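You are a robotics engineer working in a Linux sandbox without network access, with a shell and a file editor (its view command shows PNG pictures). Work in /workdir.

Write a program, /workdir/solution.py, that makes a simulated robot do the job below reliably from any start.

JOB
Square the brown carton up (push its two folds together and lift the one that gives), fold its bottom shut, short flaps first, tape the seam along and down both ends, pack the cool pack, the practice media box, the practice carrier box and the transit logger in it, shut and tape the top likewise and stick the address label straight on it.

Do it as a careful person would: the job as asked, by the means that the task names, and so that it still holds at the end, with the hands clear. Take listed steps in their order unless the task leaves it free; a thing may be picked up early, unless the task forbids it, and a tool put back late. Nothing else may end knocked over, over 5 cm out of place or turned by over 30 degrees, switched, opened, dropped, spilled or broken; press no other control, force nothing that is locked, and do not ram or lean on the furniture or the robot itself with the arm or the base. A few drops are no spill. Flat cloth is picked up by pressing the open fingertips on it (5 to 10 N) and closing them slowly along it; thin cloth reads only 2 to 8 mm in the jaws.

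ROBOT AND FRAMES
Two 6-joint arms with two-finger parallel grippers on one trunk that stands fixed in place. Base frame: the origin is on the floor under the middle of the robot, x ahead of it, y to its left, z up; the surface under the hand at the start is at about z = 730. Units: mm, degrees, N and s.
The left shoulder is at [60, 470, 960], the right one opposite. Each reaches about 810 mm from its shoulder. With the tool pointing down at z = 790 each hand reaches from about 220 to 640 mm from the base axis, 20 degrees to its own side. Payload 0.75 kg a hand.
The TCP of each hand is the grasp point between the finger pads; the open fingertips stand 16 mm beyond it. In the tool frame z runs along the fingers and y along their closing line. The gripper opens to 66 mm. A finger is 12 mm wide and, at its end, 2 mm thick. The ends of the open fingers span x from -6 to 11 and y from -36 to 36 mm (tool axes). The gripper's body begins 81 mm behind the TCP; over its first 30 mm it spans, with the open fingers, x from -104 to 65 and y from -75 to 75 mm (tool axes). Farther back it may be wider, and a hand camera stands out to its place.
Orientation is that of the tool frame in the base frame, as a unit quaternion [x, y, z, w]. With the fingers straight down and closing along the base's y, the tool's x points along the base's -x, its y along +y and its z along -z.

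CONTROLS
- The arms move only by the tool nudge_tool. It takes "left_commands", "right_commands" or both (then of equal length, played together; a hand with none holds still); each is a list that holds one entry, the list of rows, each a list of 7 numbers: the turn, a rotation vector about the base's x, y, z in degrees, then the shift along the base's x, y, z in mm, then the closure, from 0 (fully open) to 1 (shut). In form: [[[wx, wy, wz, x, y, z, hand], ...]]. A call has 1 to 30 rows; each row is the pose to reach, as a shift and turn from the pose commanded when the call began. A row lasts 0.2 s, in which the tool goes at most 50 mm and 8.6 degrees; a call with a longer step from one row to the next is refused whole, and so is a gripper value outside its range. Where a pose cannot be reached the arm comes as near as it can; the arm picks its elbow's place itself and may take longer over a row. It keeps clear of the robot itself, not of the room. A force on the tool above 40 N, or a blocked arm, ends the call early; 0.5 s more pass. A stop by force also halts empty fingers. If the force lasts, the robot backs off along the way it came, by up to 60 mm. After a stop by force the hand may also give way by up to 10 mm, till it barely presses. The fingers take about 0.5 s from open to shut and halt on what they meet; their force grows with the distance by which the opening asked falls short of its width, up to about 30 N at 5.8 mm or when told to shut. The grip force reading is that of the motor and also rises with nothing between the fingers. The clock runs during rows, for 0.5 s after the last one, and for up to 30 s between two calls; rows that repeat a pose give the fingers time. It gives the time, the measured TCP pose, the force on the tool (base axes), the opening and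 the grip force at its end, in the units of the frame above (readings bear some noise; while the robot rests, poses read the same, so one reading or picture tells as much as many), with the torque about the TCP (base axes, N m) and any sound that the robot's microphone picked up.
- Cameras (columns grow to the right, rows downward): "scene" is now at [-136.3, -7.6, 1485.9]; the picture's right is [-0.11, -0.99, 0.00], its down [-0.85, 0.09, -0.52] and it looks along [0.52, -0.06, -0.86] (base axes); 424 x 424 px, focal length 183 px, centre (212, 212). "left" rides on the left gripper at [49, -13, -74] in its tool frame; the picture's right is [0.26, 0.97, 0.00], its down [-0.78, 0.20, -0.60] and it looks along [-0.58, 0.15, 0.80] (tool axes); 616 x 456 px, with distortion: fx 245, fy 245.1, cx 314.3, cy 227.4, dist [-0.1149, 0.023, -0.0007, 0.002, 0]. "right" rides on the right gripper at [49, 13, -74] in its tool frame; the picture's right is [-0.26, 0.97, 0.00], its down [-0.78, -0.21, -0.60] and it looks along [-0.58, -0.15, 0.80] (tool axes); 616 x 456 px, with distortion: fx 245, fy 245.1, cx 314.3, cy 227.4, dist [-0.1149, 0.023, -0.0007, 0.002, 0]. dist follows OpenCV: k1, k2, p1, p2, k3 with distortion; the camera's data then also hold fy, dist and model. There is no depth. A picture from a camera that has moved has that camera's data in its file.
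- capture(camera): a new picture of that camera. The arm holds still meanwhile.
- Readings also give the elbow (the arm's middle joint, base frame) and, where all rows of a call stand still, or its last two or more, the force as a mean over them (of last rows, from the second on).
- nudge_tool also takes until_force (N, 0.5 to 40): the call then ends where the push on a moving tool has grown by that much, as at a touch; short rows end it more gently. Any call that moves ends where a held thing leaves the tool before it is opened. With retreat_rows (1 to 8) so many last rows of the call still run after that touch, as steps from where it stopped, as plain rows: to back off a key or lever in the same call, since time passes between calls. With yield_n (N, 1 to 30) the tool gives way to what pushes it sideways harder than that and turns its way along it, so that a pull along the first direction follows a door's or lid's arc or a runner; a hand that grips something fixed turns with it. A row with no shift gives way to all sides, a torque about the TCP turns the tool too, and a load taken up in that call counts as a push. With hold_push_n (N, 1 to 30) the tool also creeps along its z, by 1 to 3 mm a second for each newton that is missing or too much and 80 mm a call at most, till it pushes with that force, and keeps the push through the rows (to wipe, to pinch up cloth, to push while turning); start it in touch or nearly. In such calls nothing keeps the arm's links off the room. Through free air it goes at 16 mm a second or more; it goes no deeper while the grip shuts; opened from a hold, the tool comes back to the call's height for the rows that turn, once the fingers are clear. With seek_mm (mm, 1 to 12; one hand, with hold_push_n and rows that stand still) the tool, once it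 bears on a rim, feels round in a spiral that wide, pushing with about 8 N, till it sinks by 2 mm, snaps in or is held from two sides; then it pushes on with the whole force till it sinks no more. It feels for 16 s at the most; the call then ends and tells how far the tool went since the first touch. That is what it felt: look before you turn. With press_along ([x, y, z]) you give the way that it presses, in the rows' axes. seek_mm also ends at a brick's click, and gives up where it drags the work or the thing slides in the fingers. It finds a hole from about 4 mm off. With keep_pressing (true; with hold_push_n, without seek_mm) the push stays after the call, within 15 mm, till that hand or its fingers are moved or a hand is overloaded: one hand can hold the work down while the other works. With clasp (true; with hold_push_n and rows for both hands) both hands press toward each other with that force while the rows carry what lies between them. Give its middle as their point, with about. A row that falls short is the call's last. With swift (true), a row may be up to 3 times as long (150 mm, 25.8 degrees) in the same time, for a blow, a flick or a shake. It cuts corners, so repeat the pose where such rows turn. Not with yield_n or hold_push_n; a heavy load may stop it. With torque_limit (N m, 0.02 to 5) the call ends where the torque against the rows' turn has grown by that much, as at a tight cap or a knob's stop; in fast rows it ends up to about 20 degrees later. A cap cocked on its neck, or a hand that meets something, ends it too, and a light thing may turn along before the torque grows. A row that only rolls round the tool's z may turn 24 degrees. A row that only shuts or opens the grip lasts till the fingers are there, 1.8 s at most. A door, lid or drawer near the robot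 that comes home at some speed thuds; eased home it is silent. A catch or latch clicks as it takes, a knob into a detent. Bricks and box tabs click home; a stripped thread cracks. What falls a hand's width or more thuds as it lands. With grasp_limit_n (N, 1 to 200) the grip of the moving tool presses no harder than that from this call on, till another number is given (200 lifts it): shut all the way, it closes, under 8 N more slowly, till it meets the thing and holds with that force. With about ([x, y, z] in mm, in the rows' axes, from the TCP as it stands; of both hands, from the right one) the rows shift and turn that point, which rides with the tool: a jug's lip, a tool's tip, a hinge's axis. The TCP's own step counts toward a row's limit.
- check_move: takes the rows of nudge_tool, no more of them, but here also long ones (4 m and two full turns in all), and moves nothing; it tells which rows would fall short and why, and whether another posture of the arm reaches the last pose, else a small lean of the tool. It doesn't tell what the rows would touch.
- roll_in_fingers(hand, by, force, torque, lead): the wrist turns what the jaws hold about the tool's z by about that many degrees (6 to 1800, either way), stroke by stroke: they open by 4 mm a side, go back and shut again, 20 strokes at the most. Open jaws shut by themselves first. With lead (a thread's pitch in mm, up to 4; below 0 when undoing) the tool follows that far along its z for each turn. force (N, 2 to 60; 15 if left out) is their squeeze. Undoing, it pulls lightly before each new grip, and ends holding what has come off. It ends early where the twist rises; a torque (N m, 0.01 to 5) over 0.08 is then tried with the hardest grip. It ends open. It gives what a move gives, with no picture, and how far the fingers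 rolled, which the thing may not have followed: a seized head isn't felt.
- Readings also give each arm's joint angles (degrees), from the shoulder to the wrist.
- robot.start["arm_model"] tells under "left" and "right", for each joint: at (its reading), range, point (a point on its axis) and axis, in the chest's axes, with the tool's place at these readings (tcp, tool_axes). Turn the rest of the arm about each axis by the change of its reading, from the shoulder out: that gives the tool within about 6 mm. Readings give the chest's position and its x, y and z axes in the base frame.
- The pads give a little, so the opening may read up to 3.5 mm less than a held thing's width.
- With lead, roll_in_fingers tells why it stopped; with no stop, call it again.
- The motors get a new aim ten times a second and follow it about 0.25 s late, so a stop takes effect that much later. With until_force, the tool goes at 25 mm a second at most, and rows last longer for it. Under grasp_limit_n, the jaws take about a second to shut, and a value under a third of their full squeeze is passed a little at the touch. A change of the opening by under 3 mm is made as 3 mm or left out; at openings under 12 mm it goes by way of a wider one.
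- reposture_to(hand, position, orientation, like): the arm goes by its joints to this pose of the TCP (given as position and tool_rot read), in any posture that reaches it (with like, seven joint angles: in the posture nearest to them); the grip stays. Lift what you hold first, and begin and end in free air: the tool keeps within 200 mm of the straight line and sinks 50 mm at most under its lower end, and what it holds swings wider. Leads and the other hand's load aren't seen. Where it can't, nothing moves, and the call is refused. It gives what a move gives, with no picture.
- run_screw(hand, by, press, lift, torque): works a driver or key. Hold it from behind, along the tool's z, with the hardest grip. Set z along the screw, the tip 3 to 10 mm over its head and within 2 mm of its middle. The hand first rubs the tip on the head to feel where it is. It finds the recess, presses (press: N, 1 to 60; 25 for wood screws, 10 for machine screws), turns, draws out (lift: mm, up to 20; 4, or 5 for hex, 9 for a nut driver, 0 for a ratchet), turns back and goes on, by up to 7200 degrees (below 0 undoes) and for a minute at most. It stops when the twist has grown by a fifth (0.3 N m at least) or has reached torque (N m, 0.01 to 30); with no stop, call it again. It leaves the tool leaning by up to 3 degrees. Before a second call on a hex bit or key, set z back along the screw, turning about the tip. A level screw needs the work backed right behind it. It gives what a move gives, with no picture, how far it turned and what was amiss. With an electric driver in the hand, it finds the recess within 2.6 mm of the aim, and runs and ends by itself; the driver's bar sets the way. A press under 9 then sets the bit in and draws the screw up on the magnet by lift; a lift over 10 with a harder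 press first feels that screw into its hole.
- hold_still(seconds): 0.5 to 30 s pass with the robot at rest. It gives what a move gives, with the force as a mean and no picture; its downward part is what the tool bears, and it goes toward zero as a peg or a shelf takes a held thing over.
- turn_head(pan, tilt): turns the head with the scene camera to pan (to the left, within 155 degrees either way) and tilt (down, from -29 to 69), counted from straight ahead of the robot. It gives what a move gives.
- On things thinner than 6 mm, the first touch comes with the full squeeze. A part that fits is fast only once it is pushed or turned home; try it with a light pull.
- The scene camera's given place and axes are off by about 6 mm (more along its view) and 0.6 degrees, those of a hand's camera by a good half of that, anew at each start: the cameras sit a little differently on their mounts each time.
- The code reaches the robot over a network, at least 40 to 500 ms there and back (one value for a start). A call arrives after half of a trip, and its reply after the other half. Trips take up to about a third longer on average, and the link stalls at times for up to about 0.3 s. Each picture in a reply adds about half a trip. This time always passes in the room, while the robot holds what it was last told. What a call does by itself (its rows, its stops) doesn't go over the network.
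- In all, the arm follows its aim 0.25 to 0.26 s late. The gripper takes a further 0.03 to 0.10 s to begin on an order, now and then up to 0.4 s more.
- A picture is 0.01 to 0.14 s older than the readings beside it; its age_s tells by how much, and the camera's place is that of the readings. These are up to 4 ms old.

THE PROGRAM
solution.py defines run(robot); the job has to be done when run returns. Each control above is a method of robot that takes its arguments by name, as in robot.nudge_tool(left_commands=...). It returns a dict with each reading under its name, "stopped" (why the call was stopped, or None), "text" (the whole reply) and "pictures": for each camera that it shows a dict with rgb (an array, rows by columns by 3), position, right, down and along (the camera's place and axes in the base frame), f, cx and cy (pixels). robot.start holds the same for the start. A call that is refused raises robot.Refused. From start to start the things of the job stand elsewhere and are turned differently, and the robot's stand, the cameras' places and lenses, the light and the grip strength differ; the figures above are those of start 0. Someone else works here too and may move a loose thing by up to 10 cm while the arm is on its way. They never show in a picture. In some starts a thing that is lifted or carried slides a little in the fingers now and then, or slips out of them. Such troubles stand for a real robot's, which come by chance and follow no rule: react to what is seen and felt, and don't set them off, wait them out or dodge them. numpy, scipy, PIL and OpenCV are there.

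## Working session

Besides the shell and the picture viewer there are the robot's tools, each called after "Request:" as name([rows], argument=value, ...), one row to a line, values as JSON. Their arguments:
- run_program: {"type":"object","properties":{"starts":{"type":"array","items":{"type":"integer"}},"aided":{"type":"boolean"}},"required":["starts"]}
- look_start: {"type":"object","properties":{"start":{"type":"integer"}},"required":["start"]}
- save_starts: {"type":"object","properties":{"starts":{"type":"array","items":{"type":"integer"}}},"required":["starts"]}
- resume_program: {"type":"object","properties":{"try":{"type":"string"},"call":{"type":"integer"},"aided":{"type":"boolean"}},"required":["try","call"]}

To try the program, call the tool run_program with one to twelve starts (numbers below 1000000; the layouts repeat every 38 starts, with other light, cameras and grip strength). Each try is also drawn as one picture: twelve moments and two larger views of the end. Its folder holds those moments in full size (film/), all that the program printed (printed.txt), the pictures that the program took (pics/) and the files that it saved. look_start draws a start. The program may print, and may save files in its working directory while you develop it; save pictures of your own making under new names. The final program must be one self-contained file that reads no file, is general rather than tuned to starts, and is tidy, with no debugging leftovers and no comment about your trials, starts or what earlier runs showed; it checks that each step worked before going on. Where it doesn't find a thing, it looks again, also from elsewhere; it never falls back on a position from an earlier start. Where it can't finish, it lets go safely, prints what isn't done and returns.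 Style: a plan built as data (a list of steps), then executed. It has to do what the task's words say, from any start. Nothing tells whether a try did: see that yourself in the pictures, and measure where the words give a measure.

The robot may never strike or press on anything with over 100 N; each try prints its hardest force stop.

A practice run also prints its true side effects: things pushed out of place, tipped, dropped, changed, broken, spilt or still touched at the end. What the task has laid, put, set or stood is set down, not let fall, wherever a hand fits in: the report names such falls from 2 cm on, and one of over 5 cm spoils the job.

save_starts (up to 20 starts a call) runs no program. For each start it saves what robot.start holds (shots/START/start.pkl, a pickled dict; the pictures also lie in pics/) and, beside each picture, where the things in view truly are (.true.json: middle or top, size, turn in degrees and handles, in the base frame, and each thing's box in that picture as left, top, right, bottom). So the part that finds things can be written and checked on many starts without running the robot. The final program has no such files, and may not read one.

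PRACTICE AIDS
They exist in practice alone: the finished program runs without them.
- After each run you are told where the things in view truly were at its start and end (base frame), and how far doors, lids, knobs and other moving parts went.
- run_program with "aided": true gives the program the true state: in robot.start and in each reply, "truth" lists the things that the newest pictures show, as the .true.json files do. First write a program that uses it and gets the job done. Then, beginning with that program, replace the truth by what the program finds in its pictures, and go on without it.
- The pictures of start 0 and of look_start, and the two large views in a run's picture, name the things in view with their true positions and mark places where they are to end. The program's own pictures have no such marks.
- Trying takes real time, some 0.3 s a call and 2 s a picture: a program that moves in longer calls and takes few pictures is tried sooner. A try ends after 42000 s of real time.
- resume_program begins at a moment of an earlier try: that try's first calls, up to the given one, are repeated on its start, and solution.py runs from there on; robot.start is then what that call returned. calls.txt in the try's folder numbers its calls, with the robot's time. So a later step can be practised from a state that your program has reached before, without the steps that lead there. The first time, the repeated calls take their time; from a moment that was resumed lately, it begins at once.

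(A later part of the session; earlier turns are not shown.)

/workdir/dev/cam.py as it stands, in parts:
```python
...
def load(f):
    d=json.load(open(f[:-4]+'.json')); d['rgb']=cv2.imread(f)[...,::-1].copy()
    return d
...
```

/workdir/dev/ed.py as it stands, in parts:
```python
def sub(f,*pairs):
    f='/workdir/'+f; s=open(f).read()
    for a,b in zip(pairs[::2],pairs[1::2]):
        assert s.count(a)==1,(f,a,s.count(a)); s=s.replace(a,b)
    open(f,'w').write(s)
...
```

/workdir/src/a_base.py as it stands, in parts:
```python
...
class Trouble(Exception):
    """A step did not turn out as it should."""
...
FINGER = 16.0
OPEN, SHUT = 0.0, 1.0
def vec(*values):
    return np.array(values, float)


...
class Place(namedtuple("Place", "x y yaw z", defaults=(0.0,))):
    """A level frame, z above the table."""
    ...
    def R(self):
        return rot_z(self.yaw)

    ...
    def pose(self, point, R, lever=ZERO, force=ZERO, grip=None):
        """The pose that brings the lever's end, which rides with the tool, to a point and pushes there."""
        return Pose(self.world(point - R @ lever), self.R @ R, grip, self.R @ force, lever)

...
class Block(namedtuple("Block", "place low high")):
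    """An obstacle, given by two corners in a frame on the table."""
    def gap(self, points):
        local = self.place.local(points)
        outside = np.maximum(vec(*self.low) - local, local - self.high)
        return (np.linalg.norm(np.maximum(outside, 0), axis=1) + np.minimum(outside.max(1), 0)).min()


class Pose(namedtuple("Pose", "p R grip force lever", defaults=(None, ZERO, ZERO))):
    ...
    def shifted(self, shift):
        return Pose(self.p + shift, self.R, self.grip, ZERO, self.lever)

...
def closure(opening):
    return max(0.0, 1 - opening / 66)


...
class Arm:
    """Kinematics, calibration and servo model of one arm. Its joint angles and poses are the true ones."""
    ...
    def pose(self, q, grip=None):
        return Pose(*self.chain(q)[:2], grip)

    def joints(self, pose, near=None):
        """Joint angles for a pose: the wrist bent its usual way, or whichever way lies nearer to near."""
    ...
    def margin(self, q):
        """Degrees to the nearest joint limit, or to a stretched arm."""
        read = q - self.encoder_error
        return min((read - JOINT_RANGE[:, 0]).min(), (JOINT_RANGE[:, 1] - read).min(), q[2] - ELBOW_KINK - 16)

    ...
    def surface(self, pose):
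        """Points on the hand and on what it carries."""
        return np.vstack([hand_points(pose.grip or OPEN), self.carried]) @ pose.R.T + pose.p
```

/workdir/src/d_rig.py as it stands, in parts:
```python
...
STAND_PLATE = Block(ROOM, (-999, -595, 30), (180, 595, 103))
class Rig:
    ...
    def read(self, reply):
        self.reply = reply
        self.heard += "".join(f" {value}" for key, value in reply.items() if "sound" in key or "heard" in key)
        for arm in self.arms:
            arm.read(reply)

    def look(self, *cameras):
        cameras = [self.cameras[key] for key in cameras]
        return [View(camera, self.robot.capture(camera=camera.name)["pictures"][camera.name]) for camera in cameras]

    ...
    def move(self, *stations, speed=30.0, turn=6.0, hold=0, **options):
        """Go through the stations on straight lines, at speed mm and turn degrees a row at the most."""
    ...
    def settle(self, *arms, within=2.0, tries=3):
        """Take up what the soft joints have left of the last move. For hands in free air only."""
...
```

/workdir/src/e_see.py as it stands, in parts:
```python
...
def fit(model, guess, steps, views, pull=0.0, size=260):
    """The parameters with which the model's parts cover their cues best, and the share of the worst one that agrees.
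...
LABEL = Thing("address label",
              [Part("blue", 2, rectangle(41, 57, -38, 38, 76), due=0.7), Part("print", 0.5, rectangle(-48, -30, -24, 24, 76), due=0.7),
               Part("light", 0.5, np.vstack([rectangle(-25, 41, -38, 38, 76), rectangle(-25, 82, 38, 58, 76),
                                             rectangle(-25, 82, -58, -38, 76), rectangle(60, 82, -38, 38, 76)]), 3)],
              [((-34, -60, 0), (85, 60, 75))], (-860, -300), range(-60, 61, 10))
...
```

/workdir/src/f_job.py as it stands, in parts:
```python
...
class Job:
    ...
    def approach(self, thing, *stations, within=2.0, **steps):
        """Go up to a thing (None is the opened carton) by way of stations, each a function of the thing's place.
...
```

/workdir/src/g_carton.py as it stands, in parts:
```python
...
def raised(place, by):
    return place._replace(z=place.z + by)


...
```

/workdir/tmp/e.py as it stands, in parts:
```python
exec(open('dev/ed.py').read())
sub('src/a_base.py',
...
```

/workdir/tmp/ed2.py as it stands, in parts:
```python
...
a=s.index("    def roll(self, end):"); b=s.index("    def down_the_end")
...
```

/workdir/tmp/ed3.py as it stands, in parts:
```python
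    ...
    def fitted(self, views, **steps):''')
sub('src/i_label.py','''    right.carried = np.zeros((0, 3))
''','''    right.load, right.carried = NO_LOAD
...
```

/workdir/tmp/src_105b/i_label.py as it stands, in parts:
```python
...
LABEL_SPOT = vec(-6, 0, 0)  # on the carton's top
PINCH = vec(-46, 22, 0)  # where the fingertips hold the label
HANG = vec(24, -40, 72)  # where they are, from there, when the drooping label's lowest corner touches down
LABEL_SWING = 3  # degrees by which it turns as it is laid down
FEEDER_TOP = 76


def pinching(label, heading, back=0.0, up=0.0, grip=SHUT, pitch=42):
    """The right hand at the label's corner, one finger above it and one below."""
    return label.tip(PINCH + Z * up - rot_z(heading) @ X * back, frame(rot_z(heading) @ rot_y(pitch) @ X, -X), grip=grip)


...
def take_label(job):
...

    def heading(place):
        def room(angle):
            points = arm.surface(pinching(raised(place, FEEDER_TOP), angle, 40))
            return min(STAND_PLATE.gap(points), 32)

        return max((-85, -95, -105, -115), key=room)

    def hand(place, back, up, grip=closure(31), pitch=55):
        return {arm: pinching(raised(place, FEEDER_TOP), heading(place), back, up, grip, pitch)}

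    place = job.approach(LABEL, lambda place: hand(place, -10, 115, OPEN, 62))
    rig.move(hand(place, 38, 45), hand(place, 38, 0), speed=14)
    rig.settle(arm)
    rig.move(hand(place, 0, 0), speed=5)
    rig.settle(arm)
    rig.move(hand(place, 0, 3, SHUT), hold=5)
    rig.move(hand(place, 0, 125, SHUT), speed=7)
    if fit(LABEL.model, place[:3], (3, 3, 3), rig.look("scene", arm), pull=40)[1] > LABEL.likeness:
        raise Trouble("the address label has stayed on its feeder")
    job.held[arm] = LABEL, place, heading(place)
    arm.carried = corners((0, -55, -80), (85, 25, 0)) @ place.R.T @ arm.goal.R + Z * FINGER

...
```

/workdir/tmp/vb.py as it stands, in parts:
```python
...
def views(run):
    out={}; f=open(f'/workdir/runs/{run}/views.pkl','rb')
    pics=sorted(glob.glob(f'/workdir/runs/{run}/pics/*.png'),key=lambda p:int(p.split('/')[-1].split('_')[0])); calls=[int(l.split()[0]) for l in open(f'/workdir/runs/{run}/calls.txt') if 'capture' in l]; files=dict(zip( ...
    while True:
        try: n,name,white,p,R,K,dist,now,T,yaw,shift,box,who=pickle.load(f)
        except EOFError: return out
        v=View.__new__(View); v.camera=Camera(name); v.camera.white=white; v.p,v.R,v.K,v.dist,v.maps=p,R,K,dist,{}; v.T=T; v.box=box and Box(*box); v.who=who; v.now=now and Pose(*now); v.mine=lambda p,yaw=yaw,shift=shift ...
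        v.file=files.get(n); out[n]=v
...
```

```bash
cd /workdir && cat src/e_see.py
```

```text
# ---------------------------------------------------------------- finding things in pictures

TINTS = {"brown": (4, 0.085), "pale orange": (4, 0.085), "orange": (0, 0.16), "yellow": (27, 0.14), "pale green": (110, 0.04),
         "green": (110, 0.13), "blue": (-179, 0.14), "shiny blue": (-179, 0.08)}  # hue, and the saturation from which it counts
BURNT = 246
# A part's faces show its cue, but for so many last ones, the holes. Print or blur may hide all but the share that is due.
Part = namedtuple("Part", "cue weight faces holes due", defaults=(0, 1.0))


def channels(view):
    """Red, green and blue relative to the table. Where brown or blue is burnt out, its likely colour is restored."""
    rgb = cv2.GaussianBlur(view.rgb.astype(np.float32), (0, 0), 0.6)
    (r, g, b), (burnt_r, burnt_g, burnt_b) = np.moveaxis(rgb / view.camera.white, 2, 0), np.moveaxis(rgb > BURNT, 2, 0)
    brown = burnt_r & (0.4 * g < b) & (b < 0.82 * g)
    g = np.where(brown & burnt_g, np.maximum(g, 1.5 * b), g)
    r = np.where(brown, np.maximum(r, 1.25 * g), r)
    b = np.where(burnt_b & (r < 0.7 * g), np.maximum(b, 1.45 * g), b)
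    return np.float32([r, g, b])


def colours(view):
    """Hue, saturation and relative brightness of each pixel."""
    if "colours" not in view.maps:
        r, g, b = channels(view)
        u, v, level = r - b, (2 * g - r - b) / 3 ** 0.5, np.maximum(np.maximum(r, g), b)
        light = float(np.percentile(level[::4, ::4], 88) * (1 + 0.6 * (view.rgb[::4, ::4] > BURNT).mean()))
        view.maps["colours"] = bearing(v, u), np.hypot(u, v) / (r + g + b + 0.02), level / light
    return view.maps["colours"]


def evidence(view, cue):
    """For each pixel: 1 where it shows the cue, -1 where it doesn't, 0 where it is too dark to tell."""
    if cue not in view.maps:
        hue, saturation, level = colours(view)
        lit, burnt = np.clip((level - 0.38) / 0.15, 0, 1), view.rgb > BURNT
        if cue == "light":
            shown = np.clip((level - 0.65) / 0.25, -1, 1)
        elif cue == "print":
            detail = cv2.morphologyEx(level, cv2.MORPH_BLACKHAT, np.ones((7, 7)))
            shown = np.clip(cv2.blur(detail, (7, 7)) / 0.04 - 1, np.where(burnt[..., 2], -0.1, -0.6), 1) * lit
        else:
            centre, half = TINTS[cue]
            if "orange" in cue:
                hue = np.where(burnt[..., 0], hue - np.clip(hue, 0, 30), hue)
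            if "pale" in cue:
                lit = lit * ~burnt[..., 1]
            kin = np.clip((24 - abs((hue - centre + 180) % 360 - 180)) / 10, 0, 1)
            shown = np.clip((saturation * kin - half) / min(half, 0.14), -1, 1)
            shown = shown * np.where(shown > 0, np.clip((level - 0.1) / 0.1, 0, 1), lit)
        doubtful = "orange" in cue and view.camera.white.max() > BURNT
        view.maps[cue] = np.float32(shown * (0.3 if doubtful else 1))
    return view.maps[cue]


def sample(values, view, points):
    """A picture's values where the view shows a grid of points."""
    pixels = view.project(points.reshape(-1, 3)).reshape(len(points), -1, 2)
    return cv2.remap(values, pixels.astype(np.float32), None, cv2.INTER_LINEAR)


def table_colour(view):
    """The colour of white: the table's or, if that is burnt out, that of the greys in the picture."""
    pixels = view.project(skin((280, -560, TABLE), (620, 420, TABLE), 10)).round().astype(int)
    pixels = pixels[((pixels >= 0) & (pixels < view.rgb.shape[1::-1])).all(1)]
    samples = view.rgb[pixels[:, 1], pixels[:, 0]].astype(float)
    white = np.median(samples[samples.min(1) >= np.percentile(samples.min(1), 70)], axis=0)
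    if white.max() < BURNT:
        return white
    greys = view.rgb[(view.rgb.max(2) < BURNT) & (view.rgb.min(2) > 30)].astype(float)
    return 300 * np.median(greys / greys.mean(1, keepdims=True), axis=0)


def outline(faces, pieces=4):
    """The faces with more points along their sides, so that they can bend with the lens."""
    shares = np.arange(pieces)[:, None] / pieces
    return (faces[:, :, None] * (1 - shares) + np.roll(faces, -1, 1)[:, :, None] * shares).reshape(len(faces), -1, 3)


class Window:
    """The evidence for a part in the region of one view where it may be."""

    def __init__(self, view, part, slack, size):
        self.view = view
        self.signs = [1] * (len(part.faces) - part.holes) + [-1] * part.holes
        points = part.faces.reshape(-1, 3)
        distance = np.linalg.norm(points - view.p, axis=1).mean()
        pixels = view.project((points[:, None] + corners((-slack, -slack, 0), (slack, slack, slack))).reshape(-1, 3))
        shape = view.rgb.shape[1::-1]
        self.low, high = (np.clip(edge, 0, shape).astype(int) for edge in (pixels.min(0), pixels.max(0) + 1))
        self.usable = (high - self.low).min() > 6 and (points.mean(0) - view.p) @ view.R[:, 2] > 20
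        if self.usable:
            region = evidence(view, part.cue)[self.low[1]:high[1], self.low[0]:high[0]]
            extent = np.maximum((high - self.low) * size // (high - self.low).max(), 2)
            self.evidence, self.zoom = cv2.resize(region, tuple(extent.tolist())), extent / (high - self.low)
            self.weight = part.weight * min(distance / view.K[0, 0], 1.6) ** 2 / self.zoom.prod()

    def cover(self, faces):
        pixels = (self.view.project(faces.reshape(-1, 3)) + 0.5 - self.low) * self.zoom - 0.5
        mask = np.zeros(self.evidence.shape, np.float32)
        for polygon, sign in zip((np.clip(pixels, -3000, 3000) * 16).astype(np.int32).reshape(len(faces), -1, 2), self.signs):
            cv2.fillPoly(mask, [polygon], sign, shift=4)
        return mask

    def score(self, faces):
        return self.weight * cv2.sumElems(self.cover(faces) * self.evidence)[0]


def fit(model, guess, steps, views, pull=0.0, size=260):
    """The parameters with which the model's parts cover their cues best, and the share of the worst one that agrees.

    The search starts with the given steps; pull is what a step away from the guess costs, in square mm.
    """
    guess, steps = vec(*guess), vec(*steps)
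    windows = [[window for window in (Window(view, part, 15 + 3 * steps[0], size) for view in views) if window.usable]
               for part in model(*guess)]

    def score(values):
        outlines = [outline(part.faces) for part in model(*values)]
        return (sum(window.score(faces) for faces, group in zip(outlines, windows) for window in group)
                - pull * abs((values - guess) / np.maximum(steps, 1e-9)).sum())

    best, top = guess, score(guess)
    for scale in (1, 0.5, 0.25, 0.12, 0.06):
        for _ in range(8):
            before = best
            for step in np.diag(steps * scale)[steps > 0]:
                for trial in (best + step, best - step):
                    value = score(trial)
                    if value > top:
                        best, top = trial, value
                        break
            if best is before:
                break
            value = score(2 * best - before)
            if value > top:
                best, top = 2 * best - before, value
    shares = []
    for part, group in zip(model(*best), windows):
        for sign in (1, -1)[:1 + bool(part.holes)]:
            votes = [sign * window.weight * window.evidence[window.cover(outline(part.faces)) == sign] for window in group]
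            shares.append(sum(vote.clip(0).sum() for vote in votes) / (part.due * sum(abs(vote).sum() for vote in votes) + 40))
    return best, min(shares)


def in_reach(x):
    return (210 < x) & (x < 675)


def search(thing, views):
    """The few places on the table where a thing's outline, seen from above, matches the views best."""
    cell = 4.0
    xs, ys = np.arange(140, 720, cell), np.arange(*thing.y_range, cell)
    grid = np.stack(np.meshgrid(xs, ys), -1).reshape(-1, 2)
    scores = np.ones((len(thing.yaws), 1)) * in_reach(grid[:, 0])
    for part in thing.parts:
        points = np.column_stack([grid, np.full(len(grid), TABLE + part.faces[..., 2].max())])
        plan = sum(sample(evidence(view, part.cue), view, points.reshape(len(ys), -1, 3)).clip(0) for view in views)
        half = int(np.linalg.norm(part.faces[..., :2], axis=2).max() / cell) + 1.5
        for score, yaw in zip(scores, thing.yaws):
            stamp = np.zeros((int(8 * half),) * 2, np.float32)
            for left, face in zip(range(len(part.faces), 0, -1), part.faces @ rot_z(yaw).T):
                cv2.fillPoly(stamp, [((face[:, :2] / cell + half) * 4).astype(np.int32)], 1 if left > part.holes else -1)
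            stamp = cv2.resize(stamp, None, fx=0.25, fy=0.25, interpolation=cv2.INTER_AREA)
            match = cv2.filter2D(plan, -1, stamp / stamp.clip(0).sum(), borderType=cv2.BORDER_CONSTANT).ravel()
            score *= (0.1 + match.clip(0)) ** (1 / len(thing.parts))
    enough = 0.6 * scores.max()
    for _ in range(5):
        turn, spot = np.unravel_index(scores.argmax(), scores.shape)
        if scores[turn, spot] >= enough:
            yield (*grid[spot], thing.yaws[turn])
        alike = cos_sin(np.subtract(thing.yaws, thing.yaws[turn]))[0] > 0
        scores[np.ix_(alike, np.linalg.norm(grid - grid[spot], axis=1) < 60)] = -np.inf


def locate(thing, views, last=None):
    """The place of a thing that lies on the table, or None. Where it was last seen has the benefit of the doubt."""
    def rated(guess, pull=0.0, credit=1.0):
        (x, y, yaw), agreement = fit(thing.model, guess, (5, 5, 5), views, pull, size=170)
        if last and np.hypot(x - last.x, y - last.y) > 150:
            credit = 0.8
        return credit * agreement * in_reach(x) * (thing in ITEMS or abs(yaw) < 75), Place(x, y, yaw)

    fits = [rated(guess) for guess in search(thing, views)] + ([rated(last[:3], 12, 1.15)] if last else [])
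    if thing in ITEMS:
        lookalikes = (90, 0), (180, 0), (180, 0.75 * thing.width)  # across, the other way round, and that about its stripe
        fits += [rated((*place.world(Y * aside)[:2], place.yaw + turn))
                 for place in filter(None, (max(fits)[1], last)) for turn, aside in lookalikes]
    agreement, place = max(fits)
    return place if agreement > thing.likeness else None


# ---------------------------------------------------------------- what the things look like

def rectangle(x0, x1, y0, y1, z):
    return np.array([[(x0, y0, z), (x1, y0, z), (x1, y1, z), (x0, y1, z)]], float)


def cuboid(x0, x1, y0, y1, z0, z1):
    low, high = rectangle(x0, x1, y0, y1, z0)[0], rectangle(x0, x1, y0, y1, z1)[0]
    return np.array([high, *([low[k - 1], low[k], high[k], high[k - 1]] for k in range(4))])


def disc(x, y, z, radius):
    c, s = cos_sin(np.arange(0, 360, 22.5))
    return np.column_stack([x + radius * c, y + radius * s, np.full(len(c), z)])[None]


class Thing:
    """A rigid thing on the table: its looks, its bulk (pairs of corners), and where and how turned to seek it."""

    likeness = 0.62

    def __init__(self, name, parts, bulk, y_range, yaws):
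        self.name, self.parts, self.bulk, self.y_range, self.yaws = name, parts, bulk, y_range, yaws

    def model(self, *place):
        return [part._replace(faces=Place(*place).world(part.faces)) for part in self.parts]

    def blocks(self, place):
        return [Block(place, low, high) for low, high in self.bulk]


class Item(Thing):
    """A thing to pack: a block of one tint, or with a printed white top that has a stripe along one side."""

    likeness = 0.36

    def __init__(self, name, length, width, height, tint, stripe=None):
        self.length, self.width, self.height = length, width, height
        x, y = length / 2, width / 2
        parts = [Part(tint, 1, cuboid(1 - x, x - 1, 1 - y, y - 1, 0, height - 1))]
        if stripe:
            parts = [Part(stripe, 0.7, rectangle(2 - x, x - 2, 0.54 * y, y - 2, height), due=0.45),
                     Part(tint, 0.5, np.vstack([parts[0].faces[::2], rectangle(2 - x, x - 2, 2 - y, 0.54 * y, height)]), 1),
                     Part("print", 0.3, rectangle(-0.7 * x, 0.7 * x, -0.6 * y, 0.3 * y, height))]
        super().__init__(name, parts, [((-x, -y, 0), (x, y, height))], (-60, 680), range(0, 360 if stripe else 180, 12))


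COOL_PACK = Item("cool pack", 100, 54, 24, "blue")
MEDIA_BOX = Item("practice media box", 90, 54, 38, "pale green", "green")
CARRIER_BOX = Item("practice carrier box", 100, 40, 26, "pale orange", "orange")
LOGGER = Item("transit logger", 68, 40, 18, "yellow")
ITEMS = COOL_PACK, MEDIA_BOX, CARRIER_BOX, LOGGER
GUN_HUB = 126, 26.5, 55
GUN = Thing("tape gun", [Part("shiny blue", 1, disc(*GUN_HUB, 36)), Part("blue", 1, cuboid(-59, 64, -9, 9, 16, 43))],
            [((-62, -11, 0), (70, 11, 45)), ((70, -28, 0), (178, 80, 58)), ((178, -56, 0), (244, 25, 56))],
            (-720, -100), range(-56, 57, 8))
LABEL = Thing("address label",
              [Part("blue", 2, rectangle(41, 57, -38, 38, 76), due=0.7), Part("print", 0.5, rectangle(-48, -30, -24, 24, 76), due=0.7),
               Part("light", 0.5, np.vstack([rectangle(-25, 41, -38, 38, 76), rectangle(-25, 82, 38, 58, 76),
                                             rectangle(-25, 82, -58, -38, 76), rectangle(60, 82, -38, 38, 76)]), 3)],
              [((-34, -60, 0), (85, 60, 75))], (-860, -300), range(-60, 61, 10))
FLAT = Thing("flat carton", [Part("brown", 1, np.vstack([cuboid(-124, 124, -257, -38, 3, 11), cuboid(-122, 122, -38, 108, 2, 7)]))],
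             [((-125, -258, 0), (125, 110, 13))], (-520, 420), range(-60, 61, 6))

HALF_WIDTH, HALF_LENGTH, HALF_HEIGHT, FLAP = 78.5, 113.5, 50.75, 74.0
FLAPS = "near", "far", "left", "right"
ON_FLAPS, ON_BOTTOM = 126.0, 52.5  # height of the carton's middle


class Box(namedtuple("Box", "x y yaw z pitch shear near far left right skirt brown", defaults=(1.0,))):
    """The opened carton: its middle, its turn about its own y, its upper flaps' folds, its lower half's length, its share of brown."""

    @property
    def middle(self):
        return Place(*self[:4])

    @property
    def rim(self):
        return Place(self.x, self.y, self.yaw, self.z + HALF_HEIGHT)

    @property
    def lid(self):
        return Place(self.x, self.y, self.yaw, self.z + ON_BOTTOM)

    def resting(self):
        """No flap stays bent far outward. Lying on its side, the carton is the lower the more it is out of square."""
        box = self._replace(**{flap: max(getattr(self, flap), -30) for flap in FLAPS})
        return box._replace(z=HALF_WIDTH * cos_sin(self.shear)[0]) if self.pitch else box

    def faces(self):
        across, along = rot_z(self.shear) @ X * HALF_WIDTH, Y * HALF_LENGTH
        faces = []
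        for middle, half, fold, top in ((-across, along, self.near, 51), (across, -along, self.far, 51),
                                        (along, across, self.left, 47), (-along, -across, self.right, 47)):
            c, s = cos_sin(fold)
            edge = np.array([middle - half, middle + half]) + Z * top
            faces.append([*edge, *(edge[::-1] - Z * (top + self.skirt))])
            faces.append([*edge, *(edge[::-1] + FLAP * (c * Z + s * unit(np.cross(half, Z))))])
        return np.array(faces) @ rot_y(self.pitch).T

    def block(self):
        points = self.faces().reshape(-1, 3)
        return Block(self.middle, points.min(0), points.max(0))

    def holds(self, place, margin=0.0):
        x, y, _ = abs(self.middle.local(place.world(ZERO)))
        return x < HALF_WIDTH - margin and y < HALF_LENGTH - margin

    def or_else(self, other, views):
        """Whichever of two guesses the views bear out better."""
        def support(box):
            return sum(window.score(outline(box.middle.world(box.faces()))) for window in windows if window.usable)

        windows = [Window(view, Part("brown", 1, self.middle.world(self.faces())), 80, 260) for view in views]
        return max(self, other, key=support)

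    def fitted(self, views, **steps):
        """The carton as the views show it, with its place and the named figures free, and how well it agrees."""
        def model(*values):
            trial = Box(*values).resting()
            return [Part("brown", 1, trial.middle.world(trial.faces()), due=self.brown)]

        box, steps = self, [{"x": 8, "y": 8, "yaw": 4, **steps}.get(field, 0) for field in self._fields]
        for _ in range(5):
            values, agreement = fit(model, box, steps, views, pull=6)
            box, before = Box(*values).resting(), box
            if box.middle.distance(before.middle) < 15:
                break
        return box, agreement
```

```bash
cd /workdir && cat > tmp/lab.py <<'E'
import glob
for f in sorted(glob.glob('/workdir/src/[a-z]_*.py')): exec(compile(open(f).read(),f,'exec'))
import json
np.set_printoptions(precision=0,suppress=True,linewidth=200)
arm=Arm('right')
def fine(pose):
    half=33*(1-pose.grip)
    sec=np.array([(FINGER, -6, 11, 2.5), (-2, -12, 15, 8), (-20, -17, 20, 14), (-38, -23, 24, 19), (-58, -28, 28, 26)])
    S=np.vstack([np.linspace(a,b,7) for a,b in zip(sec,sec[1:])])
    P=np.array([(x, side * (half + y), z) for z, back, front, thick in S for x in (back, front) for y in (0, thick) for side in (1, -1)])
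    return P@pose.R.T+pose.p
places=[]
for s in (0,4,5,6,8,10,13,16,19):
    T={}
    for f in sorted(glob.glob(f'/workdir/shots/{s}/pics/*.true.json')):
        for t in json.load(open(f))['things']: T.setdefault(t['name'],t)
    t=T['address label']; places.append((s,Place(*t['centre'][:2],t['yaw']+90)))
places+=[('a',Place(310,-520,30)),('b',Place(280,-520,15)),('c',Place(260,-500,-30))]
for s,place in places:
    print(s,vec(*place[:3]))
    feeder=Block(place,(-33,-60,0),(85,60,75))
    for pitch in (55,62,68):
        out=[]
        for h in (-85,-95,-105,-115,-125):
            at=pinching(raised(place,FEEDER_TOP),h,0,0,closure(31),pitch)
            old=[pinching(raised(place,FEEDER_TOP),h,b,0,closure(31),pitch) for b in (0,12,25,38)]
            new=[at.shifted(place.R@vec(-.1,1,0)*b) for b in (0,12,25,38)]
            f=lambda L:'%3d/%3d'%(min(STAND_PLATE.gap(arm.surface(p)) for p in L),min(feeder.gap(fine(p)) for p in L))
            out.append(f'{h}: {f(old)} {f(new)} m{arm.margin(arm.joints(at)):.0f}')
        print('   ',pitch,' | '.join(out))
E
python3 tmp/lab.py
```

```text
0 [ 343. -519.   28.]
    55 -85:   9/  2   9/  2 m20 | -95:  20/  0  15/  1 m24 | -105:  35/ -1  24/  0 m29 | -115:  51/ -3  34/ -1 m33 | -125:  63/ -5  45/ -1 m37
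    62 -85:  23/  3  23/  3 m22 | -95:  31/  1  28/  2 m25 | -105:  43/  0  34/  1 m29 | -115:  56/ -1  42/  0 m32 | -125:  67/ -3  50/  0 m36
    68 -85:  35/  4  35/  4 m24 | -95:  42/  2  39/  3 m27 | -105:  51/  0  44/  3 m29 | -115:  62/ -1  49/  2 m32 | -125:  71/ -3  56/  2 m35
4 [ 398. -625.   34.]
    55 -85:  47/  2  47/  2 m30 | -95:  61/  0  55/  1 m32 | -105:  75/ -1  64/  0 m36 | -115:  91/ -3  73/ -1 m40 | -125: 106/ -5  83/ -1 m45
    62 -85:  56/  3  55/  3 m34 | -95:  67/  1  62/  2 m36 | -105:  80/  0  69/  1 m39 | -115:  94/ -1  77/  0 m42 | -125: 108/ -3  86/  0 m46
    68 -85:  65/  4  64/  4 m38 | -95:  75/  2  69/  3 m39 | -105:  86/  0  75/  3 m42 | -115:  98/ -1  82/  2 m44 | -125: 111/ -3  89/  2 m47
5 [ 340. -515.   19.]
    55 -85:  22/  2  22/  2 m24 | -95:  33/  0  30/  1 m29 | -105:  46/ -1  39/  0 m33 | -115:  59/ -3  48/ -1 m37 | -125:  70/ -5  59/ -1 m41
    62 -85:  32/  3  32/  3 m25 | -95:  41/  1  38/  2 m29 | -105:  53/  0  46/  1 m32 | -115:  63/ -1  54/  0 m36 | -125:  72/ -3  62/  0 m39
    68 -85:  40/  4  40/  4 m26 | -95:  48/  2  45/  3 m29 | -105:  57/  0  51/  3 m32 | -115:  66/ -1  57/  2 m35 | -125:  73/ -3  64/  2 m37
6 [ 289. -543.   -6.]
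    55 -85:  23/  2  23/  2 m26 | -95:  31/  0  31/  1 m30 | -105:  40/ -1  40/  0 m34 | -115:  51/ -3  51/ -1 m37 | -125:  53/ -5  53/ -1 m40
    62 -85:  32/  3  32/  3 m25 | -95:  38/  1  38/  2 m28 | -105:  45/  0  45/  1 m31 | -115:  53/ -1  53/  0 m34 | -125:  53/ -3  53/  0 m37
    68 -85:  39/  4  39/  4 m24 | -95:  44/  2  44/  3 m27 | -105:  49/  0  49/  3 m30 | -115:  52/ -1  52/  2 m32 | -125:  53/ -3  53/  2 m34
8 [ 268. -507.  -20.]
    55 -85:  26/  2  26/  2 m33 | -95:  35/  0  35/  1 m36 | -105:  37/ -1  37/  0 m38 | -115:  37/ -3  37/ -1 m41 | -125:  37/ -5  37/ -1 m43
    62 -85:  33/  3  33/  3 m30 | -95:  34/  1  34/  2 m33 | -105:  36/  0  36/  1 m35 | -115:  36/ -1  36/  0 m37 | -125:  37/ -3  37/  0 m38
    68 -85:  32/  4  32/  4 m28 | -95:  33/  2  33/  3 m30 | -105:  34/  0  34/  3 m32 | -115:  35/ -1  35/  2 m34 | -125:  36/ -3  36/  2 m35
10 [ 311. -577.    3.]
    55 -85:  23/  2  23/  2 m24 | -95:  34/  0  31/  1 m28 | -105:  44/ -1  40/  0 m32 | -115:  55/ -3  51/ -1 m36 | -125:  66/ -5  62/ -1 m40
    62 -85:  32/  3  32/  3 m24 | -95:  41/  1  39/  2 m28 | -105:  49/  0  46/  1 m31 | -115:  57/ -1  54/  0 m34 | -125:  66/ -3  63/  0 m38
    68 -85:  39/  4  39/  4 m25 | -95:  46/  2  44/  3 m28 | -105:  53/  0  50/  3 m30 | -115:  59/ -1  57/  2 m33 | -125:  66/ -3  63/  2 m36
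13 [ 325. -485.    0.]
    55 -85:  35/  2  34/  2 m35 | -95:  47/  0  44/  1 m39 | -105:  58/ -1  55/  0 m42 | -115:  69/ -3  66/ -1 m45 | -125:  80/ -5  77/ -1 m48
    62 -85:  42/  3  41/  3 m33 | -95:  52/  1  49/  2 m36 | -105:  61/  0  58/  1 m39 | -115:  70/ -1  67/  0 m42 | -125:  79/ -3  76/  0 m45
    68 -85:  48/  4  47/  4 m32 | -95:  56/  2  54/  3 m35 | -105:  63/  0  61/  3 m37 | -115:  70/ -1  68/  2 m40 | -125:  77/ -3  75/  2 m42
16 [ 325. -585.    0.]
    55 -85:  35/  2  34/  2 m28 | -95:  47/  0  44/  1 m32 | -105:  58/ -1  55/  0 m36 | -115:  69/ -3  66/ -1 m40 | -125:  80/ -5  77/ -1 m44
    62 -85:  42/  3  41/  3 m28 | -95:  52/  1  49/  2 m32 | -105:  61/  0  58/  1 m35 | -115:  70/ -1  67/  0 m38 | -125:  79/ -3  76/  0 m42
    68 -85:  48/  4  47/  4 m29 | -95:  56/  2  54/  3 m32 | -105:  63/  0  61/  3 m34 | -115:  70/ -1  68/  2 m37 | -125:  77/ -3  75/  2 m40
19 [ 340. -570.    2.]
    55 -85:  43/  2  43/  2 m30 | -95:  57/  0  53/  1 m34 | -105:  68/ -1  63/  0 m39 | -115:  79/ -3  74/ -1 m43 | -125:  90/ -5  86/ -1 m47
    62 -85:  49/  3  49/  3 m30 | -95:  61/  1  57/  2 m34 | -105:  70/  0  66/  1 m37 | -115:  79/ -1  75/  0 m41 | -125:  88/ -3  84/  0 m44
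    68 -85:  55/  4  54/  4 m31 | -95:  65/  2  61/  3 m34 | -105:  72/  0  68/  3 m37 | -115:  79/ -1  75/  2 m39 | -125:  86/ -3  83/  2 m42
a [ 310. -520.   30.]
    55 -85:   5/  2   4/  2 m13 | -95:  10/  0   8/  1 m17 | -105:  14/ -1  12/  0 m21 | -115:  21/ -3  16/ -1 m26 | -125:  33/ -5  24/ -1 m30
    62 -85:   7/  3   7/  3 m15 | -95:  17/  1  11/  2 m18 | -105:  27/  0  15/  1 m22 | -115:  33/ -1  20/  0 m25 | -125:  41/ -3  25/  0 m29
    68 -85:  13/  4  12/  4 m17 | -95:  20/  2  15/  3 m20 | -105:  29/  0  19/  3 m22 | -115:  39/ -1  23/  2 m25 | -125:  46/ -3  26/  2 m28
b [ 280. -520.   15.]
    55 -85:  -3/  2  -3/  2 m15 | -95:   7/  0   0/  1 m19 | -105:  14/ -1   5/  0 m23 | -115:  22/ -3  11/ -1 m27 | -125:  30/ -5  17/ -1 m31
    62 -85:   3/  3   3/  3 m15 | -95:   9/  1   5/  2 m19 | -105:  20/  0   9/  1 m22 | -115:  25/ -1  13/  0 m25 | -125:  29/ -3  15/  0 m28
    68 -85:   5/  4   5/  4 m16 | -95:  13/  2   7/  3 m19 | -105:  22/  0   9/  3 m21 | -115:  25/ -1  12/  2 m24 | -125:  28/ -3  14/  2 m26
c [ 260. -500.  -30.]
    55 -85:  32/  2  32/  2 m37 | -95:  34/  0  34/  1 m39 | -105:  34/ -1  34/  0 m41 | -115:  35/ -3  35/ -1 m43 | -125:  35/ -5  35/ -1 m44
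    62 -85:  31/  3  31/  3 m34 | -95:  32/  1  32/  2 m36 | -105:  34/  0  34/  1 m37 | -115:  34/ -1  34/  0 m39 | -125:  34/ -3  34/  0 m40
    68 -85:  30/  4  30/  4 m31 | -95:  31/  2  31/  3 m33 | -105:  32/  0  32/  3 m34 | -115:  33/ -1  33/  2 m35 | -125:  33/ -3  33/  2 m36
```

```bash
cd /workdir && grep -n -B8 -A6 "STOP" runs/107_start17/log.txt | cut -c1-190 | head -60
```

```text
280-  box [359 -34 3 52] s1 [-14 -17 0 -3] 0.97 T[362 -39 3 52] p-90 r-0 s-2 fb90 lb89 rb89 bt-13 ft-19
281-  box [359 -34 3 52] s1 [-12 -17 0 -3] 0.97 T[362 -39 3 52] p-90 r-0 s-2 fb90 lb89 rb89 bt-13 ft-19
282-== 10 pack the cool pack call 390 clock 682 02:34:12
283-391 689 t pick:1070 l[332 274 84]e[2 -2 1] r[372 -227 160]e[-2 -1 0]  
284-  find cool pack [330 291 89] T[331 290 -90 12 0]
285-394 691 m pick:1070 l[330 277 41]e[0 0 1] r[372 -227 160]e[-2 -1 0]  
286-  find cool pack [330 291 90] T[331 290 -90 12 0]
287-396 691 s pick:1070 l[330 277 41]e[0 0 1] r[372 -227 160]e[-2 -1 0]  
288:  STOP 397 stopped in row 4 (left hand): the force on the tool passed its limit at 47 N (the readings are from after the stop); the commanded pose is now the measured one
289-!! stopped in row 4 (left hand): the force on the tool passed its limit at 47 N
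290-398 695 m let_go:2077 l[-2 305 -63]e[0 0 0] r[0 -194 56]e[-1 0 -2]  
291-399 697 m let_go:2078 l[-2 306 -28]e[1 0 2] r[-3 -218 69]e[-4 1 0]  
292-400 699 m let_go:2079 l[1 329 61]e[2 -1 1] r[-2 -243 158]e[-2 1 -1]  
293-401 706 t let_go:2083 l[20 396 152]e[0 -2 4] r[-32 -438 146]e[0 1 -1]  
294-  box [361 -38 2 52] s0 [-12 -17 0 -3] 0.97 T[362 -39 3 52] p-90 r-0 s-2 lb89 rb89 bt-13 ft-19
```

```bash
cd /workdir && cat dev/ed.py && python3 - <<'E'
exec(open('dev/ed.py').read())
sub('src/i_label.py',
'''PINCH = vec(-46, 22, 0)''','''PINCH = vec(-48, 22, 0)''',
'''FEEDER_TOP = 76
''','''FEEDER_TOP = 76
PINCHES = (-85, 55), (-95, 55), (-105, 55), (-105, 61), (-115, 61), (-125, 65)  # the hand's heading and pitch, best first
''',
'''    def heading(place):
        def room(angle):
            points = arm.surface(pinching(raised(place, FEEDER_TOP), angle, 40))
            return min(STAND_PLATE.gap(points), 32)

        return max((-85, -95, -105, -115), key=room)

    def hand(place, back, up, grip=closure(31), pitch=55):
        return {arm: pinching(raised(place, FEEDER_TOP), heading(place), back, up, grip, pitch)}

    place = job.approach(LABEL, lambda place: hand(place, -10, 115, OPEN, 62))
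    rig.move(hand(place, 38, 45), hand(place, 38, 0), speed=14)
    rig.settle(arm)
    rig.move(hand(place, 0, 0), speed=5)
    rig.settle(arm)
    rig.move(hand(place, 0, 3, SHUT), hold=5)
    rig.move(hand(place, 0, 125, SHUT), speed=7)
    if fit(LABEL.model, place[:3], (3, 3, 3), rig.look("scene", arm), pull=40)[1] > LABEL.likeness:
        raise Trouble("the address label has stayed on its feeder")
    job.held[arm] = LABEL, place, heading(place)
''','''    def hand(place, pinch, aside, up, grip=closure(31)):
        pose = pinching(raised(place, FEEDER_TOP), pinch[0], 0, up, grip, pinch[1])
        return {arm: pose.shifted(place.R @ (-0.15, 1, 0) * aside)}

    def best_pinch(place):
        return max(PINCHES, key=lambda pinch: min(STAND_PLATE.gap(arm.surface(hand(place, pinch, 27, 0)[arm])), 31))

    place = job.approach(LABEL, lambda place: hand(place, (best_pinch(place)[0], 62), -10, 115, OPEN))
    pinch = best_pinch(place)
    rig.move(hand(place, pinch, 27, 45), hand(place, pinch, 27, 22), speed=14)
    rig.settle(arm)
    rig.move(hand(place, pinch, 27, 0), hand(place, pinch, 0, 0), speed=5)
    rig.settle(arm, tries=2)
    rig.move(hand(place, pinch, 0, 3, SHUT), hold=5)
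    rig.move(hand(place, pinch, 0, 125, SHUT), speed=7)
    if fit(LABEL.model, place[:3], (3, 3, 3), rig.look("scene", arm), pull=40)[1] > LABEL.likeness:
        raise Trouble("the address label has stayed on its feeder")
    job.held[arm] = LABEL, place, pinch[0]
''')
E
grep -h "take_label" runs/107_start*/log.txt | awk '{print $3,$4,$0}' | cut -c1-10,40-140 | grep -E "1952|1953" | head -5;  grep -h "take_label:195[23]" runs/107_start*/log.txt runs/105_start*/log.txt | sed 's/l\[[^r]*r/r/' | cut -c1-90
```

```text
def sub(f,*pairs):
    f='/workdir/'+f; s=open(f).read()
    for a,b in zip(pairs[::2],pairs[1::2]):
        assert s.count(a)==1,(f,a,s.count(a)); s=s.replace(a,b)
    open(f,'w').write(s)
def between(f,a,b,new):
    f='/workdir/'+f; s=open(f).read(); assert s.count(a)==1,(a,s.count(a)); i=s.index(a); j=s.index(b,i+1) if b else len(s)
    open(f,'w').write(s[:i]+new+s[j:])
m take_lab:1952 l[1 185 54]e[0 1 -3] r[-230 -415 -26]e[2 0 2]g30  
s take_lab:1953 l[1 185 54]e[0 1 -3] r[-233 -416 -28]e[-1 -1 -1]g30  
m take_lab:1952 l[-3 184 55]e[0 0 -1] r[-190 -495 -26]e[2 1 1]g31b[-1 -6 -1 18 -1 -18]  
s take_lab:1953 l[-3 184 55]e[0 0 -1] r[-191 -496 -27]e[1 -1 0]g31  
m take_lab:1952 l[-5 189 46]e[-7 3 -10] r[-89 -322 -29]e[0 0 -2]g31  
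764 1324 m take_label:1952 r[-230 -415 -26]e[2 0 2]g30  
766 1326 s take_label:1953 r[-233 -416 -28]e[-1 -1 -1]g30  
884 1316 m take_label:1952 r[-190 -495 -26]e[2 1 1]g31b[-1 -6 -1 18 -1 -18]  
885 1317 s take_label:1953 r[-191 -496 -27]e[1 -1 0]g31  
766 1068 m take_label:1952 r[-89 -322 -29]e[0 0 -2]g31  
768 1070 s take_label:1953 r[-90 -321 -26]e[0 1 1]g31  
646 906 m take_label:1952 r[-239 -333 -25]e[5 7 2]g32  
664 936 m take_label:1952 r[-239 -331 -26]e[5 9 1]g32  
682 966 m take_label:1952 r[-238 -338 -27]e[4 8 0]g33  
684 967 s take_label:1953 r[-243 -345 -27]e[-1 1 0]g32  
713 1163 m take_label:1952 r[-281 -276 -26]e[1 1 1]g31  
714 1164 s take_label:1953 r[-283 -277 -28]e[-2 -1 0]g31  
756 1143 m take_label:1952 r[-225 -482 -27]e[1 -2 0]g31  
757 1144 s take_label:1953 r[-226 -480 -26]e[-1 -1 1]g31b[2 -8 0 20 7 -20]  
714 998 m take_label:1952 r[-247 -331 -27]e[1 -1 0]g31  
714 998 s take_label:1953 r[-247 -331 -27]e[1 -1 0]g31  
826 1176 m take_label:1952 r[-298 -321 -29]e[2 -3 -1]g31  
827 1177 s take_label:1953 r[-301 -319 -28]e[-1 0 0]g31  
703 987 m take_label:1952 r[-279 -364 -26]e[8 5 2]g32b[-4 0 -9 6 7 -9]  
706 989 s take_label:1953 r[-279 -364 -26]e[7 4 1]g32F[2 22 26]b[-20 10 5 -7 8 3]  
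679 1018 m take_label:1952 r[-256 -383 -26]e[1 -1 1]g31  
680 1018 s take_label:1953 r[-257 -382 -27]e[0 0 1]g31  
```

```bash
cd /workdir && grep -l "703 987 m take_label" runs/107_start*/log.txt; grep -B6 -A6 "703 987 m take_label" runs/107_start*/log.txt | sed 's/l\[[^r]*r\[/r[/' | cut -c20-170; ls runs/107_start76/pics | sed -n '1,4p'; ls runs/107_start76/pics | wc -l; grep -n "^64[0-9]" runs/107_start76/calls.txt | cut -c1-150
```

```text
runs/107_start86/log.txt
g.txt-  bare []
g.txt-== 18 stick the address label on call 697 clock 976 02:41:40
g.txt-698 980 t take_label:1949 r[-290 -375 86]e[1 2 -1]  
g.txt-  find address label [307 -578 2] T[309 -577 3 76 0]
g.txt-701 984 m take_label:1950 r[-271 -336 -29]e[-4 1 -2]g31  
g.txt-702 985 s take_label:1951 r[-268 -337 -28]e[-1 0 -1]g31b[-4 0 -9 6 7 -9]  
g.txt:703 987 m take_label:1952 r[-279 -364 -26]e[8 5 2]g32b[-4 0 -9 6 7 -9]  
g.txt-706 989 s take_label:1953 r[-279 -364 -26]e[7 4 1]g32F[2 22 26]b[-20 10 5 -7 8 3]  
g.txt-707 991 m take_label:1954 r[-301 -375 -26]e[-14 -7 -2]g0b[-20 10 5 -7 8 3]  
g.txt-708 995 m take_label:1955 r[-299 -374 94]e[-12 -6 -3]g0b[-20 10 5 -7 8 3]  
g.txt-  box [411 -119 18 52] s2 [90 90 90 90] 0.99 T[411 -117 19 52] p-90 r-0 s-2 bt90 ft90 lt90
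g.txt-713 1002 t stick_label:1991 r[14 -31 113]e[3 -8 -6]g0  
g.txt-  box [413 -116 18 52] s2 [90 90 90 90] 0.98 T[411 -117 19 52] p-90 r-0 s-2 bt90 ft90 lt90
000_left.json
000_left.png
000_right.json
000_right.png
610
640:640 896.0 s hold_still
641:641 900.6 s nudge_tool
642:642 900.6 s capture
643:643 900.7 s capture
644:644 903.6 s nudge_tool
645:645 904.4 s nudge_tool
646:646 906.5 s nudge_tool
647:647 907.3 s nudge_tool
648:648 908.3 s nudge_tool
649:649 909.1 s nudge_tool
```

```bash
cd /workdir && ls runs/107_start76/pics | grep png | tail -42 | tr '\n' ' '; cat tmp/vb.py | head -30
```

```text
638_right.png 640_scene.png 641_right.png 643_scene.png 644_right.png 647_scene.png 650_scene.png 664_scene.png 665_left.png 666_right.png 669_scene.png 670_right.png 680_scene.png 681_left.png 682_right.png 684_scene.png 685_left.png 686_right.png 688_scene.png 689_right.png 698_scene.png 699_left.png 700_right.png 702_scene.png 703_left.png 704_right.png 706_scene.png 707_right.png 714_scene.png 715_right.png 716_scene.png 717_left.png 719_scene.png 723_left.png 730_left.png 733_scene.png 734_left.png 735_right.png 749_scene.png 750_left.png 751_right.png 752_left.png import glob,pickle,sys
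from PIL import Image
for f in sorted(glob.glob('/workdir/src/[a-z]_*.py')): exec(compile(open(f).read(),f,'exec'))
np.set_printoptions(precision=1,suppress=True,linewidth=200)
def I(v): return '['+' '.join('%d'%round(x) for x in np.ravel(v))+']'
def views(run):
    out={}; f=open(f'/workdir/runs/{run}/views.pkl','rb')
    pics=sorted(glob.glob(f'/workdir/runs/{run}/pics/*.png'),key=lambda p:int(p.split('/')[-1].split('_')[0])); calls=[int(l.split()[0]) for l in open(f'/workdir/runs/{run}/calls.txt') if 'capture' in l]; files=dict(zip(calls[::-1],pics[::-1]))
    while True:
        try: n,name,white,p,R,K,dist,now,T,yaw,shift,box,who=pickle.load(f)
        except EOFError: return out
        v=View.__new__(View); v.camera=Camera(name); v.camera.white=white; v.p,v.R,v.K,v.dist,v.maps=p,R,K,dist,{}; v.T=T; v.box=box and Box(*box); v.who=who; v.now=now and Pose(*now); v.mine=lambda p,yaw=yaw,shift=shift:np.asarray(p,float)@rot_z(yaw).T+shift
        v.file=files.get(n); out[n]=v
def load(V,*ns):
    for n in ns: V[n].rgb=np.array(Image.open(V[n].file).convert('RGB'))
    return [V[n] for n in ns]
def draw(vs,faces,out='/workdir/tmp/m.png',scale=1):
    ims=[]
    for v in vs:
        im=v.rgb.copy()
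        for F,col in zip(faces,[(255,0,0),(0,255,0),(0,0,255)]):
            for face in outline(F,8): cv2.polylines(im,[(v.project(face)*16).astype(np.int32)],True,col,1,cv2.LINE_AA,4)
        if v.camera.name!='scene': im=im[::-1,::-1]
        ims.append(np.pad(im,((0,456-len(im)),(0,0),(0,0))))
    Image.fromarray(cv2.resize(np.hstack(ims),None,fx=scale,fy=scale,interpolation=cv2.INTER_AREA)).save(out)
```

```bash
cd /workdir && python3 - <<'E'
exec(open('tmp/vb.py').read())
V=views('107_start76'); a,b=load(V,642,643)
im=np.hstack([cv2.resize(a.rgb[200:424,200:424],(456,456),interpolation=cv2.INTER_CUBIC),b.rgb[::-1,::-1]])
Image.fromarray(im).save('tmp/m.png')
E
```

```text
(no output)
```

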